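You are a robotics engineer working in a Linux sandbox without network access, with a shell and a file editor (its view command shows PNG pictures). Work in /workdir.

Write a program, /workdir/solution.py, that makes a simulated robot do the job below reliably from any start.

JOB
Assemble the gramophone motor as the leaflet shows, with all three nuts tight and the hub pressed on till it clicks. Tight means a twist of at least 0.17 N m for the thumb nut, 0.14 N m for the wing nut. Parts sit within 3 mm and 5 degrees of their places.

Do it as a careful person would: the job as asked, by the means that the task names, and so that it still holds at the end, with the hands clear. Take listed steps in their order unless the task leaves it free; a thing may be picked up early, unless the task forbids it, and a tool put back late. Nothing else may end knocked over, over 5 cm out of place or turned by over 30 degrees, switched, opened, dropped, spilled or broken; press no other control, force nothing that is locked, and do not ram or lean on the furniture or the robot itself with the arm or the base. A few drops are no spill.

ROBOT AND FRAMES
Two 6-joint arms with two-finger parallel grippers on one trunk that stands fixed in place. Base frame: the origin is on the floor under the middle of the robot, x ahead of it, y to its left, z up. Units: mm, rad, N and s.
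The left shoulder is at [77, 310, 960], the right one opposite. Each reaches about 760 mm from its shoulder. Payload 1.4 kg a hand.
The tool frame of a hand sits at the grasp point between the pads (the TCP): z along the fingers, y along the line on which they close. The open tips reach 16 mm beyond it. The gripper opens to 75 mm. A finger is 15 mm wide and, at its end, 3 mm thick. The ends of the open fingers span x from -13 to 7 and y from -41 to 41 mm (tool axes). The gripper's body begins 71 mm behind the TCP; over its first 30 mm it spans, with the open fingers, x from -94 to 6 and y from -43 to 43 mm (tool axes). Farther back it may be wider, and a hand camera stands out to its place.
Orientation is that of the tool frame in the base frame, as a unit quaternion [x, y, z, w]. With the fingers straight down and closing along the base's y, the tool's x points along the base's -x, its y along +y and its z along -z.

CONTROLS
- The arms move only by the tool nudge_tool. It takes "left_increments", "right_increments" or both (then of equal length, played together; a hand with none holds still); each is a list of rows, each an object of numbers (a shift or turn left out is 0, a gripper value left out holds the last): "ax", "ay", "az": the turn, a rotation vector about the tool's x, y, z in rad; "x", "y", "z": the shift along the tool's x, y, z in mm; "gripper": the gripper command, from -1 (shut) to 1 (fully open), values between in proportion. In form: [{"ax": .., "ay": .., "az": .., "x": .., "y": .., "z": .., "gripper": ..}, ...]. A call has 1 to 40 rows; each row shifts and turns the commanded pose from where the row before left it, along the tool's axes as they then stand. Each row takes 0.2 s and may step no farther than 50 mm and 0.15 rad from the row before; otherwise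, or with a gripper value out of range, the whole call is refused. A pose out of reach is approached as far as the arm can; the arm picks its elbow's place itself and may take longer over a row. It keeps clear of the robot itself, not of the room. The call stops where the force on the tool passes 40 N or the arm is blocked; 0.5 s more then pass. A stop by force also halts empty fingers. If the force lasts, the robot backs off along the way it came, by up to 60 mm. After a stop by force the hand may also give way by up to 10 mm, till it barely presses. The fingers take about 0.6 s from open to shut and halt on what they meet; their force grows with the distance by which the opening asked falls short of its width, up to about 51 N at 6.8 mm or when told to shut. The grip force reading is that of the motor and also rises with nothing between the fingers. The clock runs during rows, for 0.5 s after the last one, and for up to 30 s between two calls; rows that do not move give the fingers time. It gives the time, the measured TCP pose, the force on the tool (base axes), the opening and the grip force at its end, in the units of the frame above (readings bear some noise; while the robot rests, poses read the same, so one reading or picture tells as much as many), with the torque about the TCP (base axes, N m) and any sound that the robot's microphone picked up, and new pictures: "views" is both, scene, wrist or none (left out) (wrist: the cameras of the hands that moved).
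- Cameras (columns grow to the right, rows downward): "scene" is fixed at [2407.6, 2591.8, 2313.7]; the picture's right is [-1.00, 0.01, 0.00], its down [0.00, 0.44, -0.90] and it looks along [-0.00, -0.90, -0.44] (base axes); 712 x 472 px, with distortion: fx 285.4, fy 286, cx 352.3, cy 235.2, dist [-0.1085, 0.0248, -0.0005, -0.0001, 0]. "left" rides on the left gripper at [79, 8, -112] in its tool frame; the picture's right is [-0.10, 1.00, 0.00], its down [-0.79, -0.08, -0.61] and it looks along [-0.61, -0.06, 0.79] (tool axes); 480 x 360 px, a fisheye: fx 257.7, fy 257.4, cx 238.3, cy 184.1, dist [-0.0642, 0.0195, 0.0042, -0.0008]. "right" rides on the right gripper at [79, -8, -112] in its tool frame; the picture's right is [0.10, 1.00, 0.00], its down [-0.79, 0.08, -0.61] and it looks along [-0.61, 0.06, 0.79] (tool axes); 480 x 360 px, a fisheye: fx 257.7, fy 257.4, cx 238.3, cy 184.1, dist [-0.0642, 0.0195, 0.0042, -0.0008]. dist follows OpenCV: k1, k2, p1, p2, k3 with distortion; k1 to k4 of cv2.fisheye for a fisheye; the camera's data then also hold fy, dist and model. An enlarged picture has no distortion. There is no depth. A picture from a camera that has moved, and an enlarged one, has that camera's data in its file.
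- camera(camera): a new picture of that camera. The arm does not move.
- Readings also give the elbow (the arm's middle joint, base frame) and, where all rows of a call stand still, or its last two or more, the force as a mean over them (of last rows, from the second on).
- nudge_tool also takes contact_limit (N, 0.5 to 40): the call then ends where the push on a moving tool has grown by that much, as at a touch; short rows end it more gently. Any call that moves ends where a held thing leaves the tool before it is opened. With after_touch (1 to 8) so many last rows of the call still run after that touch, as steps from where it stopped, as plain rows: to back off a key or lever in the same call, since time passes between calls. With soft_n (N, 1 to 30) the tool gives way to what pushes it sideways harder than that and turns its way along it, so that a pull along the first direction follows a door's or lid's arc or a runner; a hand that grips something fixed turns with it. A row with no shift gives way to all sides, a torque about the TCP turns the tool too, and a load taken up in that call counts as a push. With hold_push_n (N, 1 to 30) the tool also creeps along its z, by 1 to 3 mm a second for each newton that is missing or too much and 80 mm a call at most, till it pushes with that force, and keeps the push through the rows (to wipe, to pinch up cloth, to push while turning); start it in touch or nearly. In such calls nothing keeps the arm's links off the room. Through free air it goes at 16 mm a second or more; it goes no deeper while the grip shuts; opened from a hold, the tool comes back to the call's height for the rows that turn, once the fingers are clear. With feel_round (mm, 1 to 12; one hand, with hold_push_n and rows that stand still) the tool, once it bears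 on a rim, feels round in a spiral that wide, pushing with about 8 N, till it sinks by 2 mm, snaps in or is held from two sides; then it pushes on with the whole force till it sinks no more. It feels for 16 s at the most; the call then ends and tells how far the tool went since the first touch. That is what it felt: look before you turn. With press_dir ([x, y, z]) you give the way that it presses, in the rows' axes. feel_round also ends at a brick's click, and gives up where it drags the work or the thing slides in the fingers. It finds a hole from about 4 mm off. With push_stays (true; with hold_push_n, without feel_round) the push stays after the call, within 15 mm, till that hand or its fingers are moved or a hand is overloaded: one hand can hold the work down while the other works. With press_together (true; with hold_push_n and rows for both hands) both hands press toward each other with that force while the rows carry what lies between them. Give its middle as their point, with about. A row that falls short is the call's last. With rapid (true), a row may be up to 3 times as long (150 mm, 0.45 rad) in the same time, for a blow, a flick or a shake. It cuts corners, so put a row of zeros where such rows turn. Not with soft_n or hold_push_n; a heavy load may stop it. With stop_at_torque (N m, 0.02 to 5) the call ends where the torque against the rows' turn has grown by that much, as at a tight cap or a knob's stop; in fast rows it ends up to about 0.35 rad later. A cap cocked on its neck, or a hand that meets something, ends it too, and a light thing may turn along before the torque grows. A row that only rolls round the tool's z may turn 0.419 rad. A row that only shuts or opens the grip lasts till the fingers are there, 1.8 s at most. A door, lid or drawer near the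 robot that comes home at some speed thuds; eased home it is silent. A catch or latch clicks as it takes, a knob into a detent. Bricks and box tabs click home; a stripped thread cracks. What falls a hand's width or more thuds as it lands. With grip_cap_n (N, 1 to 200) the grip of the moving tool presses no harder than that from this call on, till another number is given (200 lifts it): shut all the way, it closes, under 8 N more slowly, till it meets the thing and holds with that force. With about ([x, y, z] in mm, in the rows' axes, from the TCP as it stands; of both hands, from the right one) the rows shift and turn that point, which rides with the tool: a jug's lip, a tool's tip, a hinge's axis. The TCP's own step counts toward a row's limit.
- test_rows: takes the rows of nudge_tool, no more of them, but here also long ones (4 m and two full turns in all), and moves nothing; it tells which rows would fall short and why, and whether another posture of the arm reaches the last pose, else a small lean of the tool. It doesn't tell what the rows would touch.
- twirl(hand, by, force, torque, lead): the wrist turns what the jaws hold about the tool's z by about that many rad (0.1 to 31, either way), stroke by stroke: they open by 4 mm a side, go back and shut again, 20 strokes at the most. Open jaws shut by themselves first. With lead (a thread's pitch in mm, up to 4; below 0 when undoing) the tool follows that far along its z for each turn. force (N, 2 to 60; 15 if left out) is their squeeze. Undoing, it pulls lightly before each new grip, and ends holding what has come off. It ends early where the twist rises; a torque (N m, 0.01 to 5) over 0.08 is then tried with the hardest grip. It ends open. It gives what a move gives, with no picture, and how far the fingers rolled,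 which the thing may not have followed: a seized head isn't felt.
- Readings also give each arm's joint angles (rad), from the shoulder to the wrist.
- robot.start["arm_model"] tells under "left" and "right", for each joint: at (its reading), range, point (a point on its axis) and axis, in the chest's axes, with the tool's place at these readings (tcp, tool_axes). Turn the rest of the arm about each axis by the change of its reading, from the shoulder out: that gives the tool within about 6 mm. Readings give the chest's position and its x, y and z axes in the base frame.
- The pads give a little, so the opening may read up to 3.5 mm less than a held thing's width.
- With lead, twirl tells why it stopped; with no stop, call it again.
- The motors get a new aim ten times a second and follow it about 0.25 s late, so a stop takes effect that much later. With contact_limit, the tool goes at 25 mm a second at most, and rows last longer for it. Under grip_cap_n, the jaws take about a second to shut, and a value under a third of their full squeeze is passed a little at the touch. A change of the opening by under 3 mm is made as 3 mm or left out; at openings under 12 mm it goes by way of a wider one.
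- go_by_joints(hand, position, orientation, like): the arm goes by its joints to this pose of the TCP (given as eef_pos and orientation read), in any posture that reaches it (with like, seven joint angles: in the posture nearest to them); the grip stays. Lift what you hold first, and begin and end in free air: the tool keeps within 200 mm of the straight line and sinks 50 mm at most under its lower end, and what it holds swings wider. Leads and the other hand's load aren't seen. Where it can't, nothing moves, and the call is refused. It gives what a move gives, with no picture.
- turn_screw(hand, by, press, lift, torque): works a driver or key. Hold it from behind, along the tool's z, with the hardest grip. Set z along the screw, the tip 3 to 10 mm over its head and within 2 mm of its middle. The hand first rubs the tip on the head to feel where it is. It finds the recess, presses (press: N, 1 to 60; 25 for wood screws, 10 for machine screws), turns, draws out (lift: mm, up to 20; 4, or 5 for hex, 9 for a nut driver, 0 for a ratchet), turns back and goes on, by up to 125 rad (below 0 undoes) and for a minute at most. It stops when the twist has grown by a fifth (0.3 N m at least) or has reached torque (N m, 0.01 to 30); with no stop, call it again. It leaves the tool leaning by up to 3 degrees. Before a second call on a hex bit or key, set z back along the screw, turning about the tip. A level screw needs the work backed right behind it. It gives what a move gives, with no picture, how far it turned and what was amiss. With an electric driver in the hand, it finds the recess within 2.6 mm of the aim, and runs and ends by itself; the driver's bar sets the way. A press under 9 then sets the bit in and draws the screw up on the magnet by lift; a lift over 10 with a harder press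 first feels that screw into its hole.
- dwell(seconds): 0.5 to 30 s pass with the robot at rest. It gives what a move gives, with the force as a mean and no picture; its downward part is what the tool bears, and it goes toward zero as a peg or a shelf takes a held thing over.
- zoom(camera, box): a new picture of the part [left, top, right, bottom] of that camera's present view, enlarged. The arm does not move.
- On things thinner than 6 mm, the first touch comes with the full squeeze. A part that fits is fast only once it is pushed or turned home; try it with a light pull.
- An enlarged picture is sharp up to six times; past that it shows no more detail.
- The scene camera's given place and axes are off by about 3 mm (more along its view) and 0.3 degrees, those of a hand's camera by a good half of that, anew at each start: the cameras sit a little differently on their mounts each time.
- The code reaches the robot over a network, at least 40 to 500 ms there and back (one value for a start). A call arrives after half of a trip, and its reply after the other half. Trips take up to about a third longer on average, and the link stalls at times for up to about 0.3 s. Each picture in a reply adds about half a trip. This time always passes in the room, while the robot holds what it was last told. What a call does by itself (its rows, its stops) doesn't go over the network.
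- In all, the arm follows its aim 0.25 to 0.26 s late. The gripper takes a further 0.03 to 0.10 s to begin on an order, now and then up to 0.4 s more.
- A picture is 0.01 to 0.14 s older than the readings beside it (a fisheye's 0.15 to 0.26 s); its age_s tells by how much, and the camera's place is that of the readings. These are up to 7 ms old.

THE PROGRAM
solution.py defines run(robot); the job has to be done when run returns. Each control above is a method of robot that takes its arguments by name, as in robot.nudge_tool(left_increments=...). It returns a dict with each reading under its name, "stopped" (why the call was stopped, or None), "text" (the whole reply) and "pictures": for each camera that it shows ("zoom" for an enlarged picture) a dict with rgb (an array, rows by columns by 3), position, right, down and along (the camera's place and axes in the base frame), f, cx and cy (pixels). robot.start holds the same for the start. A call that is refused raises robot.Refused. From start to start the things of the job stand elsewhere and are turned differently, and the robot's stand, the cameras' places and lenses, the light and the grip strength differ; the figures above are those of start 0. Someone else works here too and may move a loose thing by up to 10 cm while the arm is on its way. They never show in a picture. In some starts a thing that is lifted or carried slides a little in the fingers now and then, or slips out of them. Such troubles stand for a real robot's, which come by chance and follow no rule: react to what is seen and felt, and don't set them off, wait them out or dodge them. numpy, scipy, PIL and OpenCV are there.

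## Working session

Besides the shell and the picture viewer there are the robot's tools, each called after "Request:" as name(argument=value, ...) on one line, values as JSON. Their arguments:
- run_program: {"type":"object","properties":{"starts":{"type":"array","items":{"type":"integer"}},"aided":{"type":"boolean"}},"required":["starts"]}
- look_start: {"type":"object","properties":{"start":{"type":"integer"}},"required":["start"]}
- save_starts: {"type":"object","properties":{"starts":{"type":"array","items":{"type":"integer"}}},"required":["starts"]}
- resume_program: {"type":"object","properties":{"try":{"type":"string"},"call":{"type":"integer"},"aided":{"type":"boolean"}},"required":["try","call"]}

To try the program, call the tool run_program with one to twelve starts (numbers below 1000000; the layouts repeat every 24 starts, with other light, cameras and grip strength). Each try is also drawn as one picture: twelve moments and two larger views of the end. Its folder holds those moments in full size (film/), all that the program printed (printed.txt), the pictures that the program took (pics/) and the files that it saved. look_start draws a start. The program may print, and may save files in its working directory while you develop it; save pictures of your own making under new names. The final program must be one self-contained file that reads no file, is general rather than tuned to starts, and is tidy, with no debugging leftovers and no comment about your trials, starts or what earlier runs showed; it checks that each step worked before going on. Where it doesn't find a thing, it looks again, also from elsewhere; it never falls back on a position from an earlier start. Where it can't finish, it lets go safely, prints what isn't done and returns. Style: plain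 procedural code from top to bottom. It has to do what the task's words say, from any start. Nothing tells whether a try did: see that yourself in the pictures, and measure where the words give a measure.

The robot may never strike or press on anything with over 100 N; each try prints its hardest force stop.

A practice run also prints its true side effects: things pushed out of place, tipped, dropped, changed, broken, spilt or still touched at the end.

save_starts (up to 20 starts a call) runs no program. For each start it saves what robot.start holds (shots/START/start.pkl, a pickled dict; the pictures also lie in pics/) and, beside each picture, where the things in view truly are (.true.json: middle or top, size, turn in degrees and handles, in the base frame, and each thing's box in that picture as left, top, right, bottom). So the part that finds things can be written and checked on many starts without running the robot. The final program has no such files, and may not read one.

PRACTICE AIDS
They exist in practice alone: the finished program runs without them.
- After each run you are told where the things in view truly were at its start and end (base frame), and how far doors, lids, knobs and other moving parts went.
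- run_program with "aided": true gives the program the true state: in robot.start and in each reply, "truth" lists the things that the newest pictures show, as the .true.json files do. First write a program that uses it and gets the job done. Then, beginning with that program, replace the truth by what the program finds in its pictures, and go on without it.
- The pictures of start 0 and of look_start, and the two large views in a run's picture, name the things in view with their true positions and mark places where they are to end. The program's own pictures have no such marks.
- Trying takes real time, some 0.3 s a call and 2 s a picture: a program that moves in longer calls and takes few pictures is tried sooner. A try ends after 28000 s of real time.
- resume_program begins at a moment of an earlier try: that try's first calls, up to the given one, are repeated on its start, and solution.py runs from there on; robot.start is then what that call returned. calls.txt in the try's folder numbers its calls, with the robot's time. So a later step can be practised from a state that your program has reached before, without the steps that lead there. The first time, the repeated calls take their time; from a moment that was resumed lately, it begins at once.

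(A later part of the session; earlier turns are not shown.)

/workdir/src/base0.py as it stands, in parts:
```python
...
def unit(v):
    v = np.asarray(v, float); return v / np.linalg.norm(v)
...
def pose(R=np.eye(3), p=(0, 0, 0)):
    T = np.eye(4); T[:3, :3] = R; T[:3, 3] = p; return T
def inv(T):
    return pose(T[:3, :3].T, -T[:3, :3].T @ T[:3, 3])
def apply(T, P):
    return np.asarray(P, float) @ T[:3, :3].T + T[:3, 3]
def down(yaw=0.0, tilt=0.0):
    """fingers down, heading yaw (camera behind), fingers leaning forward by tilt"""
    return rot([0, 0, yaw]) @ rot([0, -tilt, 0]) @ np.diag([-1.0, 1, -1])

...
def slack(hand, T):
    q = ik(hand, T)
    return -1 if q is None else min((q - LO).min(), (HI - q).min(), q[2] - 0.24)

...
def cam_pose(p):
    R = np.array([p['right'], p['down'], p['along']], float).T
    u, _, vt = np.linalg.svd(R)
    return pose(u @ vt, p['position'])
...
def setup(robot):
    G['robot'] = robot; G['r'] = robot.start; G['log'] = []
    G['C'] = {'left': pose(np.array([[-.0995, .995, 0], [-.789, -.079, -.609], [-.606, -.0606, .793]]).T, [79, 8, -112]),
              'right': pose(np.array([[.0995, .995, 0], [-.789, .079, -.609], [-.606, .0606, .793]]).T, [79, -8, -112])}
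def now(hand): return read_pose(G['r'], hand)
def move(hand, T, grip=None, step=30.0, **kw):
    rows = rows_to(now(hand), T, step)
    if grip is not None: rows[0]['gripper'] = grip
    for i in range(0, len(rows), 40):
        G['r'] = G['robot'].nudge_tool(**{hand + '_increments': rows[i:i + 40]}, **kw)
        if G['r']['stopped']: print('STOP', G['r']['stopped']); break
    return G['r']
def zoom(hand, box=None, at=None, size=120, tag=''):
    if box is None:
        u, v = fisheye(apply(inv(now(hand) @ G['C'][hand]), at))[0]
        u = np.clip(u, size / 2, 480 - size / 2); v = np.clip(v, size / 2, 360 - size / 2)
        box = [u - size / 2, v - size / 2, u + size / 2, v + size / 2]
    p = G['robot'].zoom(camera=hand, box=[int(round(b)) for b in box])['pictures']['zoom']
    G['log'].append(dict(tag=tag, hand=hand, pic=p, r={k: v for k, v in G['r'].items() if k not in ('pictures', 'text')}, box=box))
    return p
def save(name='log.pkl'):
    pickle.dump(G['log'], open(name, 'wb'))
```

View /workdir/tmp/a.png

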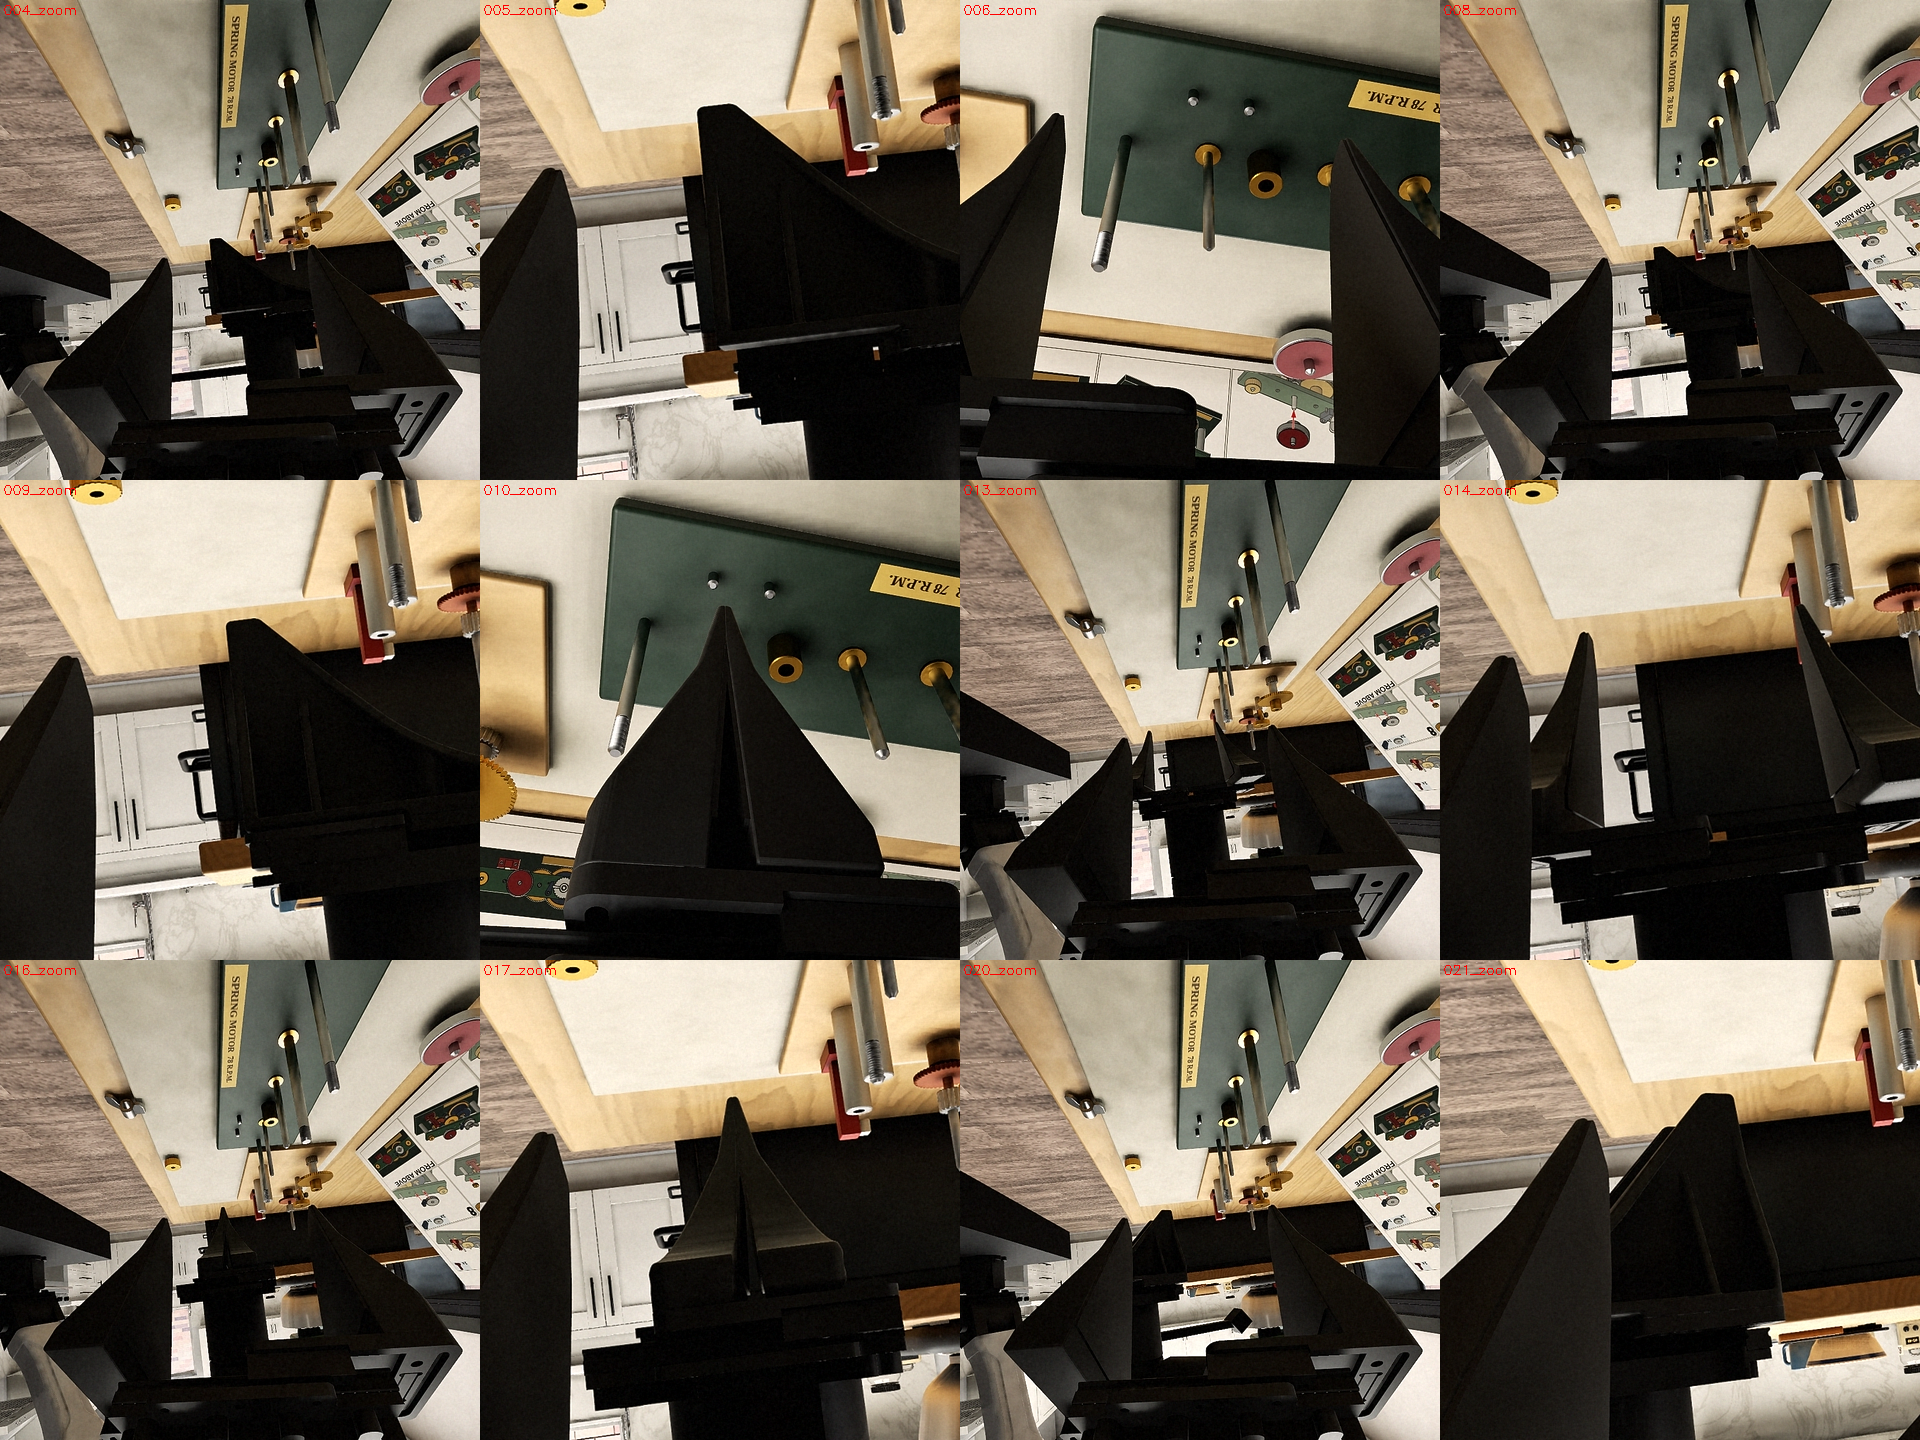

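View /workdir/tmp/b.png

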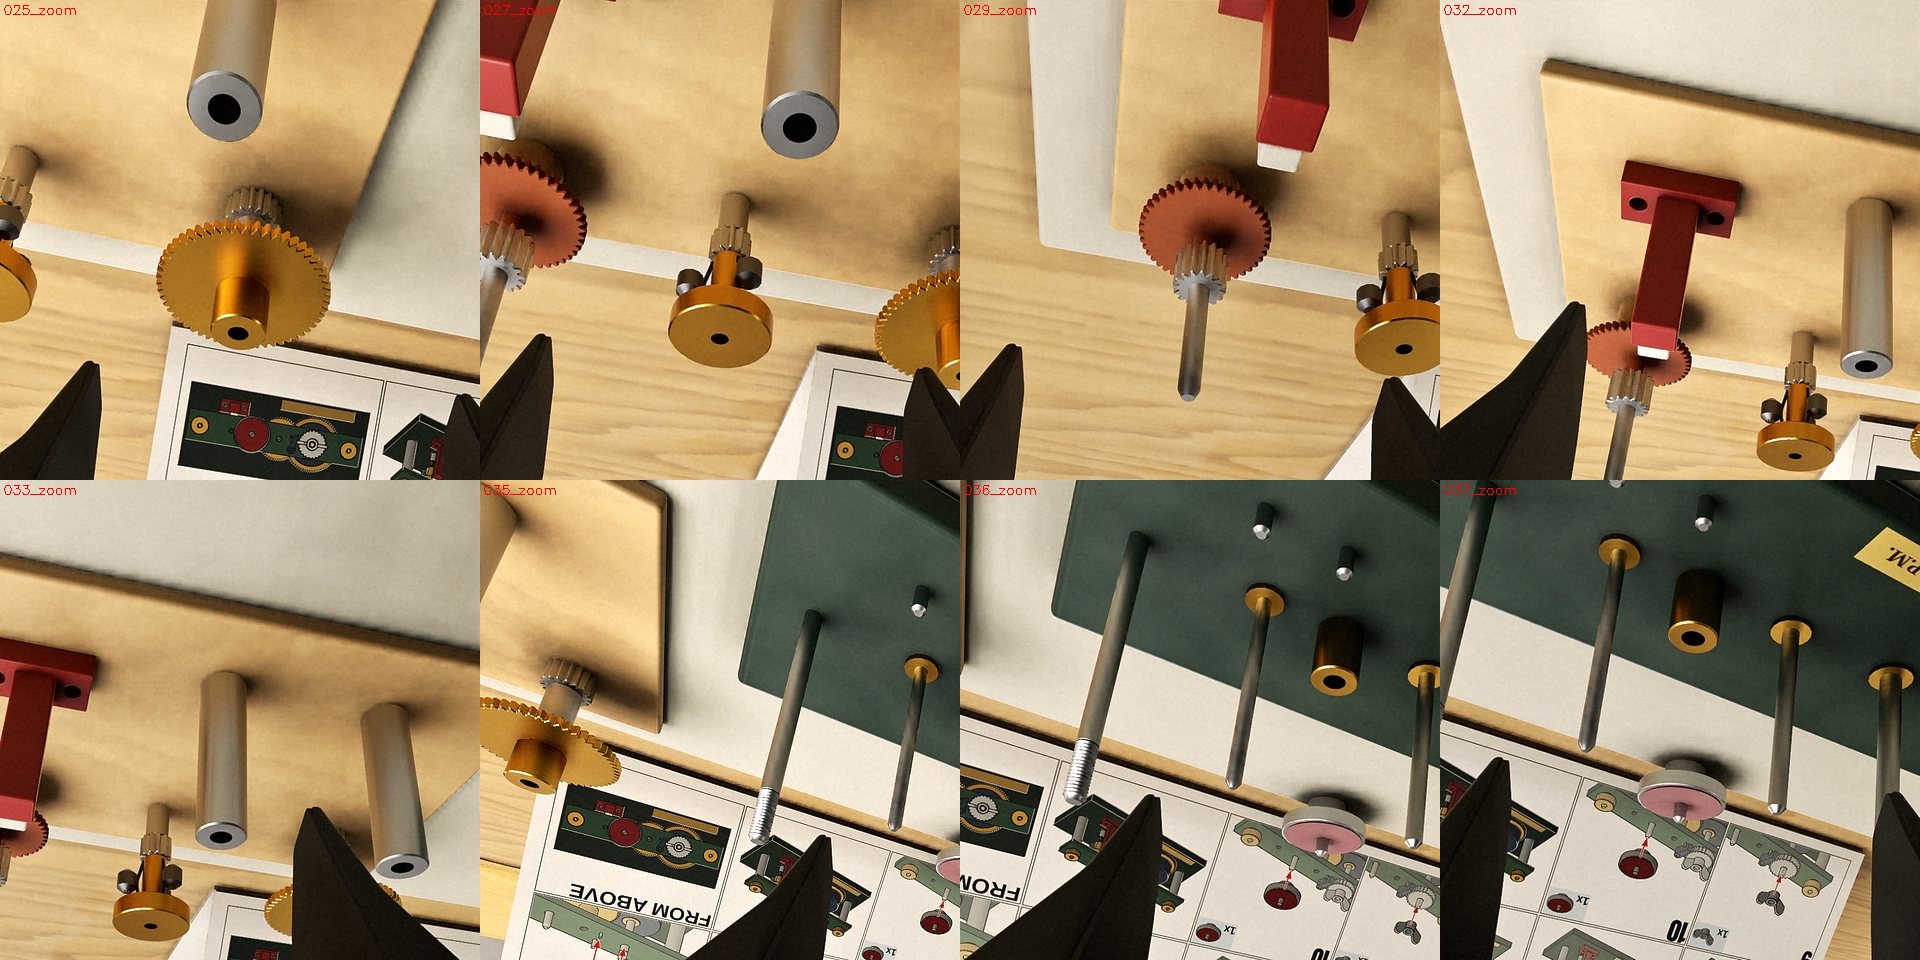

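```bash
cd /workdir; cat > src/exp2.py <<'E'
def run(robot):
    setup(robot)
    d=np.radians
    p=robot.start['pictures']['scene']; Tc=cam_pose(p)
    def szoom(at,size,tag):
        P=apply(inv(Tc),at); uv=cv2.projectPoints(P[None],np.zeros(3),np.zeros(3),np.array([[p['f'],0,p['cx']],[0,p['fy'],p['cy']],[0,0,1]]),p['dist'])[0].ravel()
        zoom('scene',[uv[0]-size/2,uv[1]-size/3,uv[0]+size/2,uv[1]+size/3],tag=tag)
    szoom([470,-35,800],135,'s_bed'); szoom([530,-295,790],135,'s_peg'); szoom([475,233,765],125,'s_bridge')
    # bed from many sides
    for h,yaw,tilt,pos in (('right',0,0,[430,-80,900]),('right',30,30,[400,-70,890]),('right',60,15,[440,-130,900]),('right',10,45,[380,-40,870]),
                           ('left',0,0,[430,20,900]),('left',-30,30,[400,30,890]),('left',-70,15,[450,90,900]),('left',-10,45,[380,10,870])):
        if h=='left' and yaw==0: move('right',pose(down(0,0),[330,-380,950]))
        move(h,pose(down(d(yaw),d(tilt)),pos),grip=1)
        zoom(h,[90,20,390,300],tag='bed')
        zoom(h,[165,90,315,240],tag='bed')
    for tag,at in (('barrel',[664,239,756]),('ratchet',[558,176,756]),('hub',[615,6,768]),('bridge',[475,260,770]),('bridge',[475,200,770]),('pawl',[361,141,757]),('nut',[367,208,759]),('wing',[314,-77,750])):
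        h='left'
        if tag=='wing': move('left',pose(down(0,0),[330,380,950])); h='right'
        views={'barrel':((-5,38,60),(-35,38,70)),'hub':((-45,42,110),(-70,40,110)),'ratchet':((-10,15,40),(-50,35,40))}.get(tag,((0,0,35),(-60,35,35),(60,30,35)))
        for yaw,tilt,back in views:
            R=down(d(yaw),d(tilt)); ray=R@unit([-.61,0,.79])
            T=pose(R,np.array(at)-ray*back+[0,0,15])
            if tag in('hub',): T[2,3]=max(T[2,3],875)
            if slack(h,T)<0: print('skip',tag,yaw); continue
            hi=now(h); hi[2,3]=max(hi[2,3],880); move(h,hi); hi=T.copy(); hi[2,3]=max(hi[2,3],880); move(h,hi)
            move(h,T)
            zoom(h,at=at,size=170 if tag in('bridge','barrel') else 100,tag=tag)
    save()
E
cat src/base0.py src/exp2.py > solution.py
```

```text
(no output)
```

Request:
run_program(starts=[1])

```text
start 1: the program ran to its end; ended at 165 s after 109 calls; force stops 0; side effects: none; picture: runs/007_start1/film.png
truly, at the start (base frame, mm): spring barrel middle [664.0, 239.0, 756.0], turned 113.0 degrees; second wheel middle [570.0, -220.0, 788.0], turned -90.0 degrees; turntable spindle middle [570.0, -370.0, 805.0], turned -90.0 degrees; governor middle [570.0, -300.0, 789.0], turned -90.0 degrees; speed brake middle [497.0, -360.0, 790.0], turned -90.0 degrees; pillar middle [490.0, -235.0, 791.0], turned -90.0 degrees; pillar middle [490.0, -295.0, 791.0], turned -90.0 degrees; motor bridge middle [475.0, 233.0, 771.0], turned -90.0 degrees; pawl middle [361.0, 141.0, 757.0], turned 121.0 degrees; ratchet wheel middle [558.0, 176.0, 756.0], turned 27.0 degrees; thumb nut middle [344.0, -198.0, 759.0], turned -60.0 degrees; thumb nut middle [367.0, 208.0, 759.0], turned -106.0 degrees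; wing nut middle [314.0, -77.0, 750.0], turned -179.0 degrees; turntable hub middle [615.0, 6.0, 768.0], turned -164.0 degrees; bridge rest middle [475.0, 233.0, 757.0], turned -90.0 degrees; peg board middle [530.0, -295.0, 767.0], turned -90.0 degrees
truly, at the end (base frame, mm): spring barrel middle [664.0, 239.0, 756.0], turned 113.0 degrees; second wheel middle [570.0, -220.0, 788.0], turned -90.0 degrees; turntable spindle middle [570.0, -370.0, 805.0], turned -90.0 degrees; governor middle [570.0, -300.0, 789.0], turned -90.0 degrees; speed brake middle [497.0, -360.0, 790.0], turned -90.0 degrees; pillar middle [490.0, -235.0, 791.0], turned -90.0 degrees; pillar middle [490.0, -295.0, 791.0], turned -90.0 degrees; motor bridge middle [475.0, 233.0, 771.0], turned -90.0 degrees; pawl middle [361.0, 141.0, 757.0], turned 121.0 degrees; ratchet wheel middle [558.0, 176.0, 756.0], turned 27.0 degrees; thumb nut middle [344.0, -198.0, 759.0], turned -60.0 degrees; thumb nut middle [367.0, 208.0, 759.0], turned -106.0 degrees; wing nut middle [314.0, -77.0, 750.0], turned -179.0 degrees; turntable hub middle [615.0, 6.0, 768.0], turned -164.0 degrees; motor bed middle [465.0, -35.0, 804.0], turned -90.0 degrees; repair board middle [475.0, -35.0, 746.0], turned -90.0 degrees
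skip wing -60
```

```bash
cd /workdir; cat runs/007_start1/printed.txt; tail -1 runs/007_start1/calls.txt; cat > tmp/logm.py <<'E'
import sys,pickle,cv2,numpy as np
# logm.py log out cols width idx-range
L=pickle.load(open(sys.argv[1],'rb')); cols=int(sys.argv[3]); w=int(sys.argv[4]); idx=eval(sys.argv[5])
ims=[]
for i in idx:
    if i>=len(L): break
    im=L[i]['pic']['rgb'][:,:,::-1]
    if L[i]['hand']!='scene': im=im[::-1,::-1]
    im=cv2.resize(np.ascontiguousarray(im),(w,w*im.shape[0]//im.shape[1]),interpolation=cv2.INTER_AREA)
    im=np.vstack([im,np.zeros((w-im.shape[0],w,3),np.uint8)])
    cv2.putText(im,f"{i} {L[i]['tag']}",(3,14),0,0.5,(255,0,255),1); ims.append(im)
while len(ims)%cols: ims.append(np.zeros_like(ims[0]))
cv2.imwrite(sys.argv[2],np.vstack([np.hstack(ims[i:i+cols]) for i in range(0,len(ims),cols)]))
E
python3 tmp/logm.py runs/007_start1/log.pkl tmp/a.png 5 380 "range(19,44)"
```

```text
skip wing -60
109 164.7 s zoom
```

View /workdir/tmp/a.png

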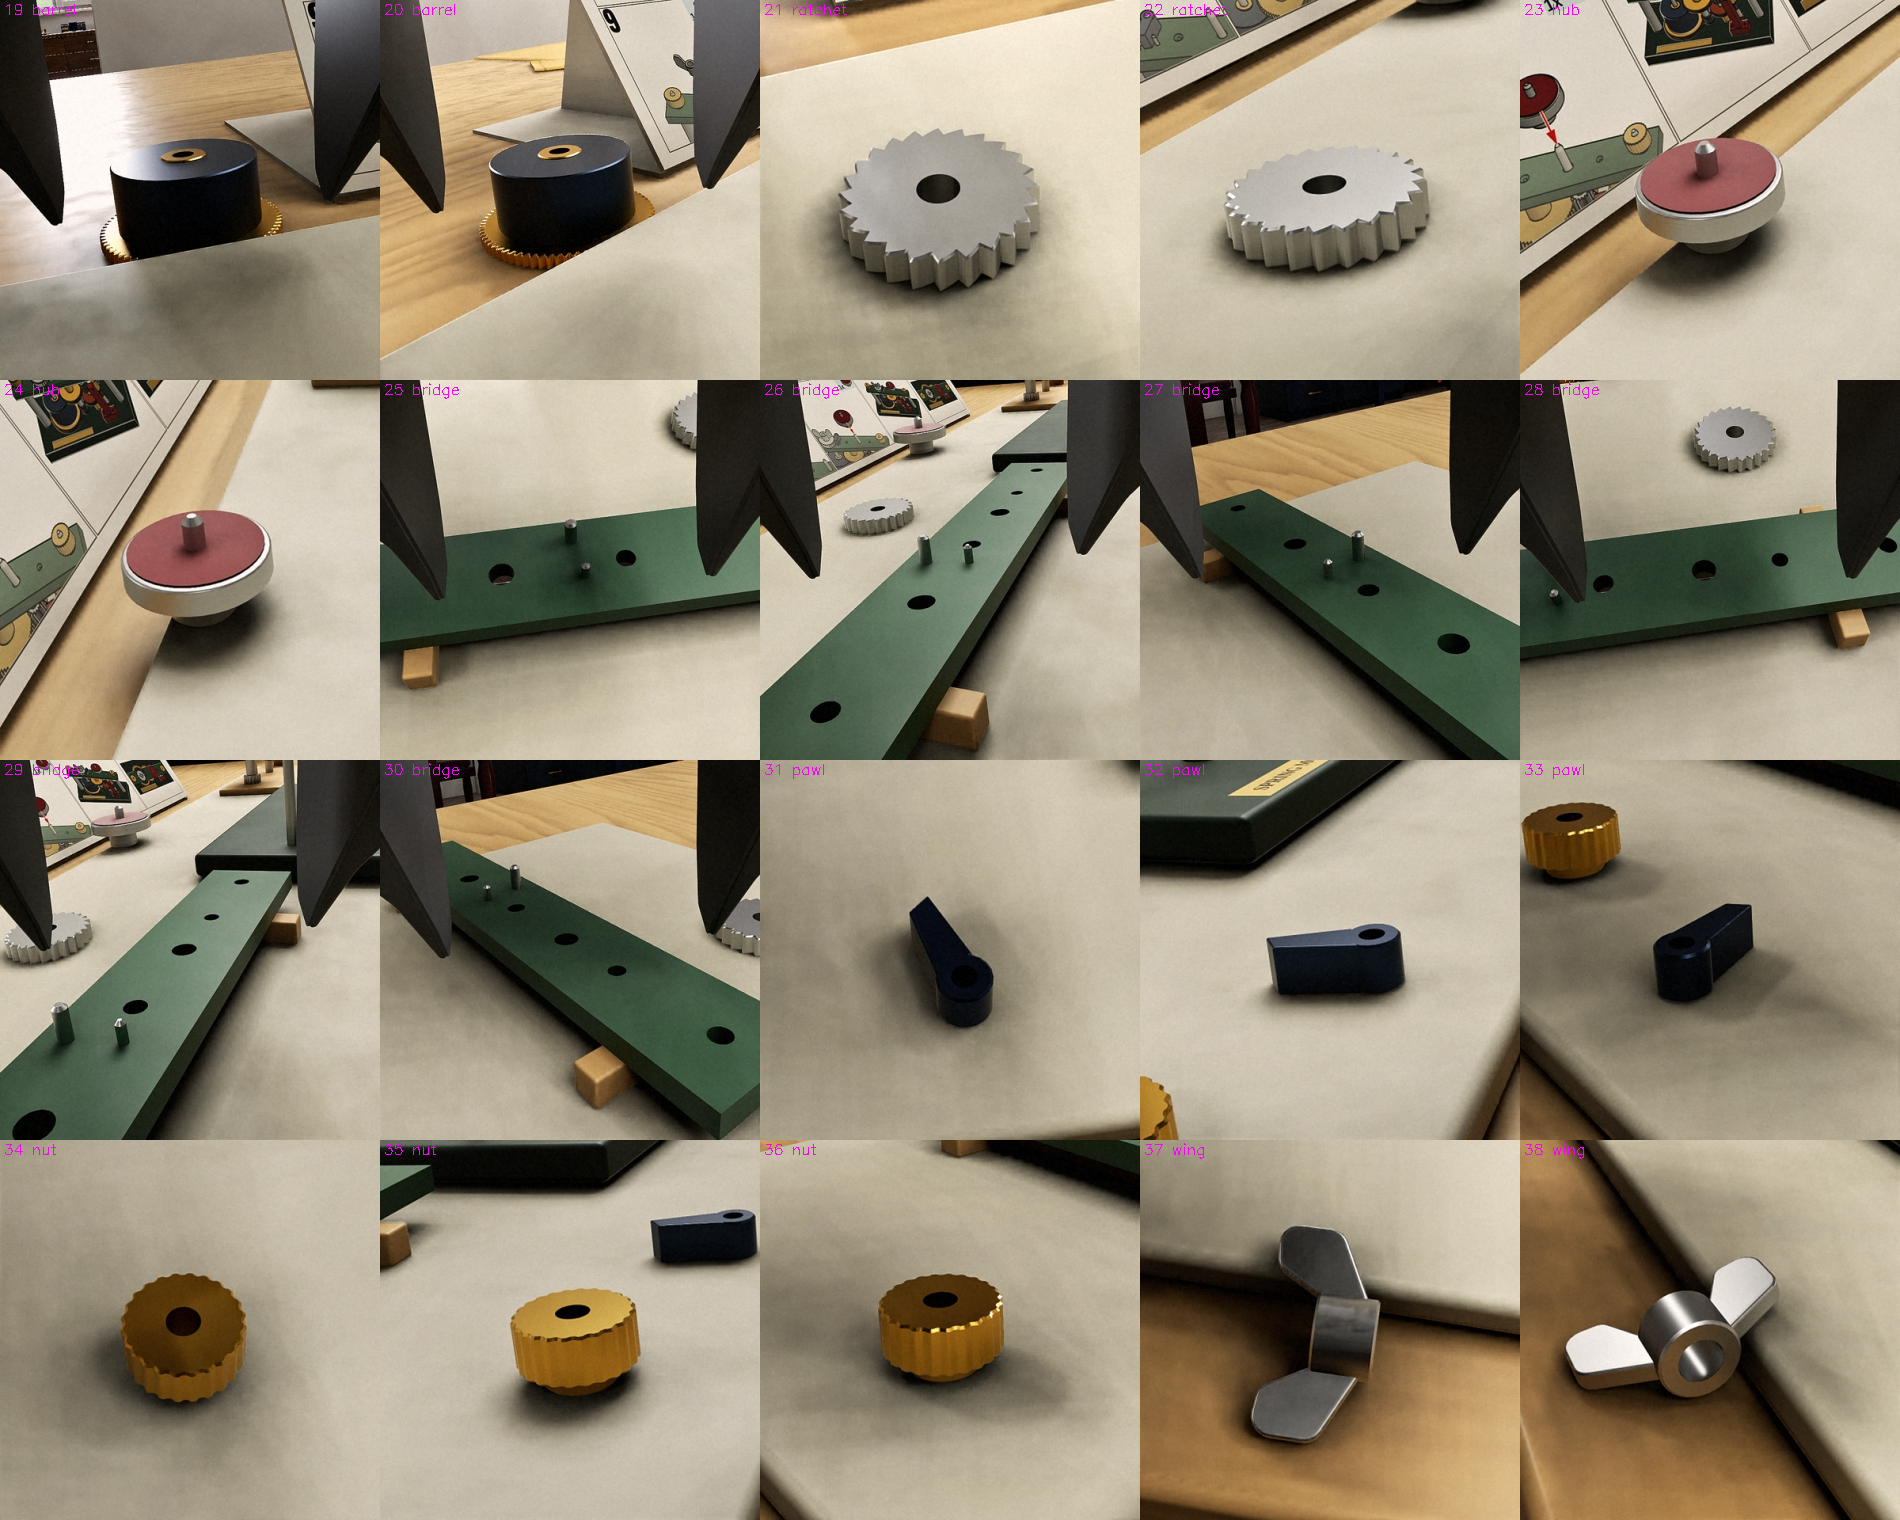

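```bash
cd /workdir
python3 tmp/logm.py runs/007_start1/log.pkl tmp/a.png 4 400 "range(3,19)"
```

```text
(no output)
```

View /workdir/tmp/a.png

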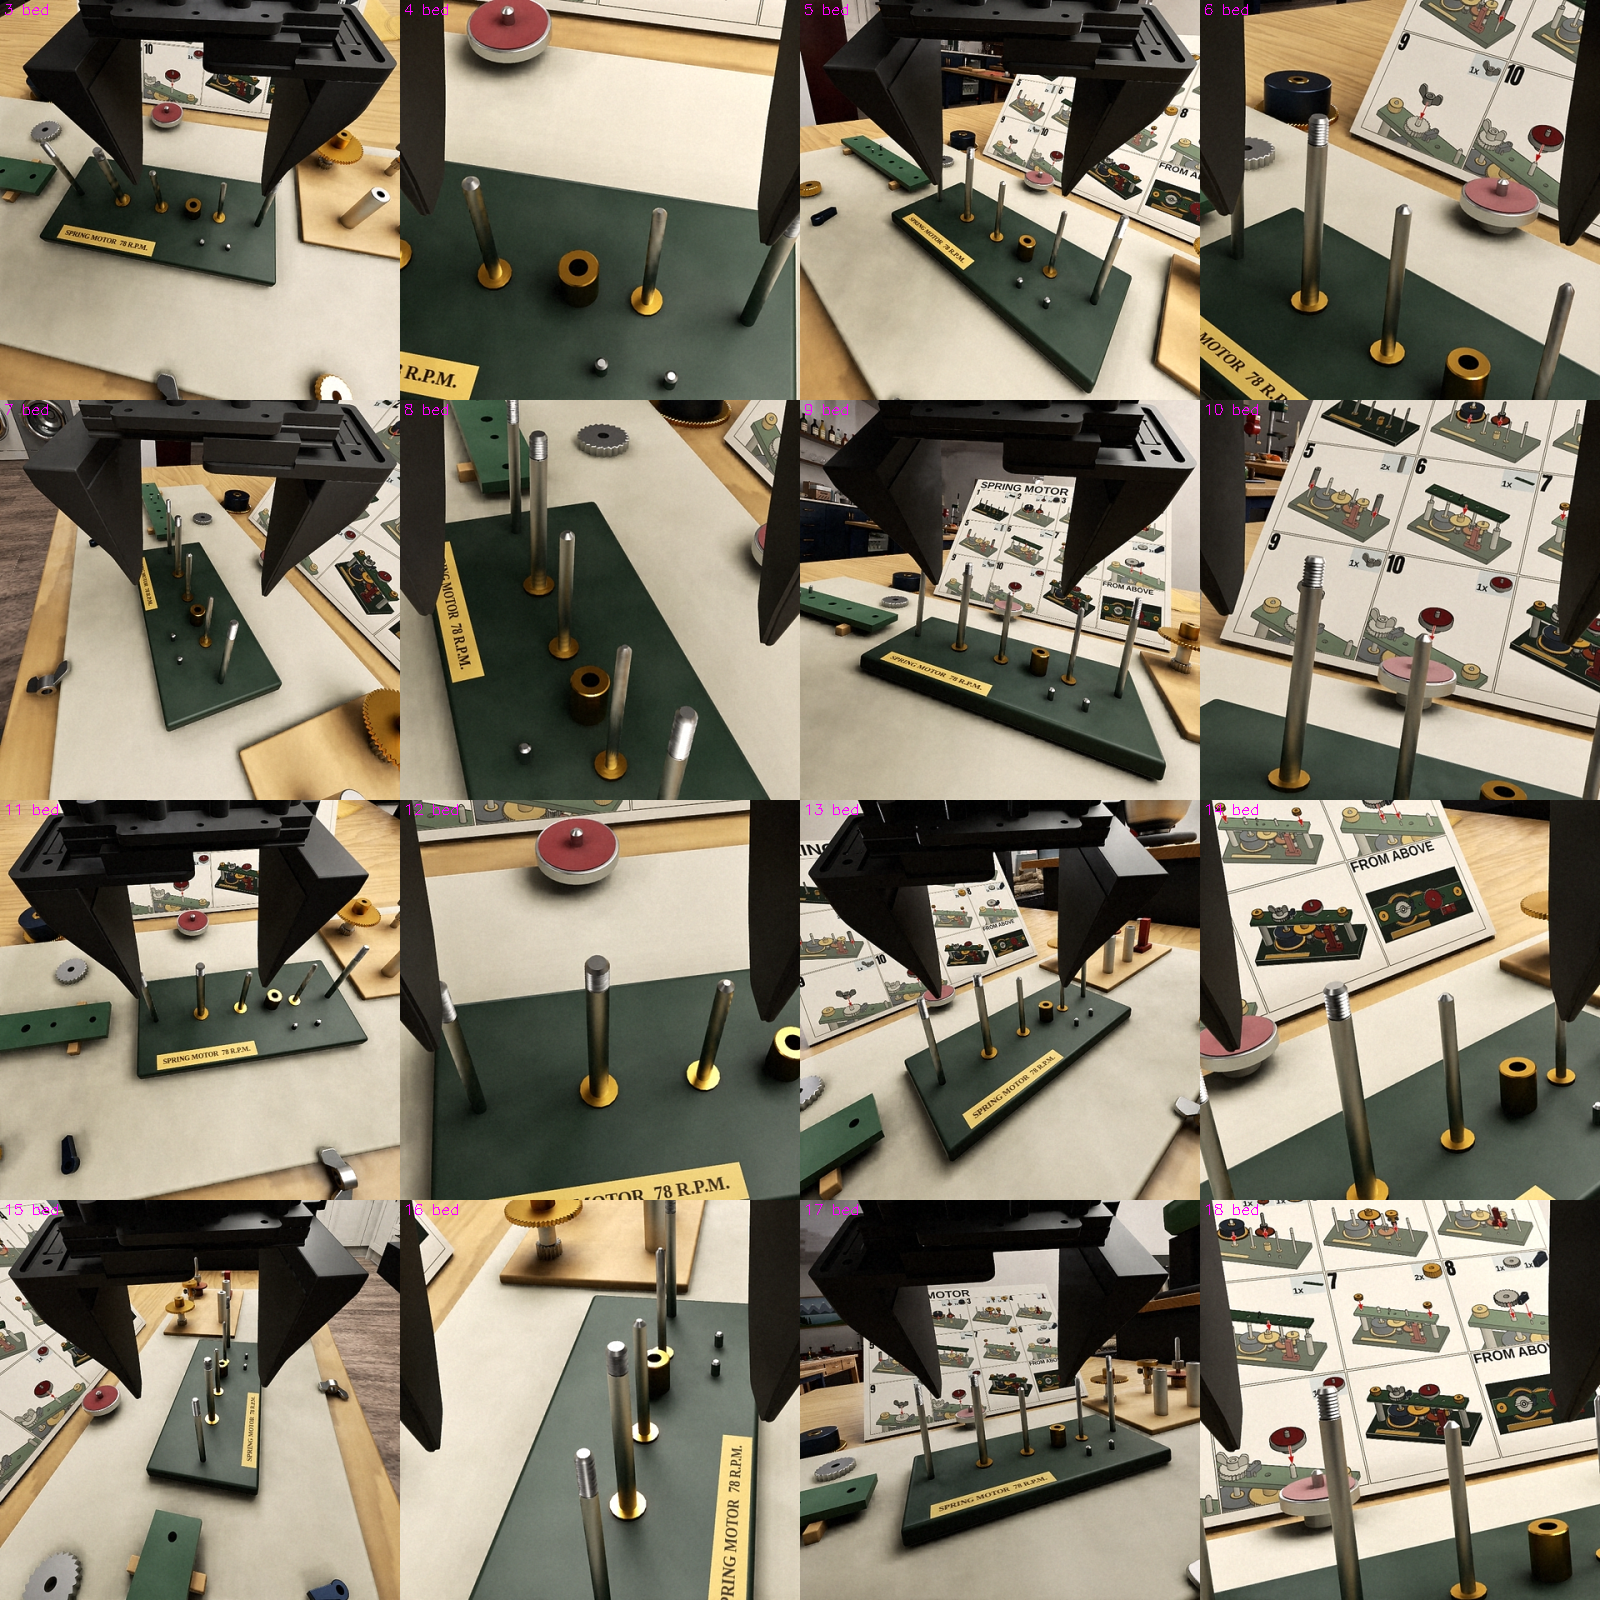

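```bash
cd /workdir; cat > tmp/bp.py <<'E'
import json,sys,numpy as np
sys.path.insert(0,'src')
from base0 import *
def bp(p,u,v,z=None,x=None):
    T=cam_pose(p); d=T[:3,:3]@[(u-p['cx'])/p['f'],(v-p['cy'])/p['f'],1]; o=T[:3,3]
    t=(z-o[2])/d[2] if z is not None else (x-o[0])/d[0]
    return o+t*d
p=json.load(open('runs/004_start1/pics/008_zoom.json'))
O=np.array([475,-35,752])
for n,(u,v) in dict(studL=(99,236),arbor=(220,242),post2=(329,248),bush=(417,256),post3=(484,256),studR=(583,264),pin1=(453,322),pin2=(518,326),l1=(92,315),l2=(339,329),l3=(338,360),l4=(89,345),c1=(67,128),c3=(637,384),c4=(41,348)).items():
    print(n,np.round(bp(p,u,v,z=764)-O,1))
x0=bp(p,220,242,z=764)[0]
for n,(u,v) in dict(studL=(95,115),arbor=(225,120),post2=(341,157),post3=(506,167),studR=(624,146),bush=(420,228)).items(): print(n,np.round(bp(p,u,v,x=x0)-O,1))
p=json.load(open('runs/004_start1/pics/010_zoom.json'))
for (u,v) in [(864,832),(961,837),(1050,843),(1121,847),(1177,851),(1258,856),(1016,822),(1016,849),(842,799),(1296,825),(1287,890),(823,862)]:
    print(np.round(bp(p,u-712,v-475,z=768)-[475,233,762],1))
E
python3 tmp/bp.py
```

```text
studL [-8.5 98.8 12. ]
arbor [-7.9 47.7 12. ]
post2 [-7.5  1.8 12. ]
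bush [ -8.8 -35.1  12. ]
post3 [ -6.8 -63.1  12. ]
studR [  -7.8 -104.4   12. ]
pin1 [-39.4 -50.   12. ]
pin2 [-39.4 -76.6  12. ]
l1 [-46.7  98.3  12. ]
l2 [-46.1  -3.3  12. ]
l3 [-60.4  -3.3  12. ]
l4 [-60.8  98.3  12. ]
c1 [ 45.6 117.7  12. ]
c3 [ -62.8 -123.8   12. ]
c4 [-63.6 117.7  12. ]
studL [ -7.9  98.1 100.3]
arbor [ -7.9  47.9 102.1]
post2 [-7.9  1.9 81.5]
post3 [ -7.9 -62.5  81.3]
studR [  -7.9 -104.6  100.4]
bush [ -7.9 -34.2  32.7]
[  0.6 100.9   6. ]
[ 1.1 51.   6. ]
[0.7 5.1 6. ]
[  0.9 -31.2   6. ]
[  0.6 -59.9   6. ]
[   0.5 -101.2    6. ]
[12.1 25.   6. ]
[-4.1 21.6  6. ]
[ 19.8 117.5   6. ]
[  20.5 -118.1    6. ]
[ -18.4 -118.2    6. ]
[-18.7 116.9   6. ]
```

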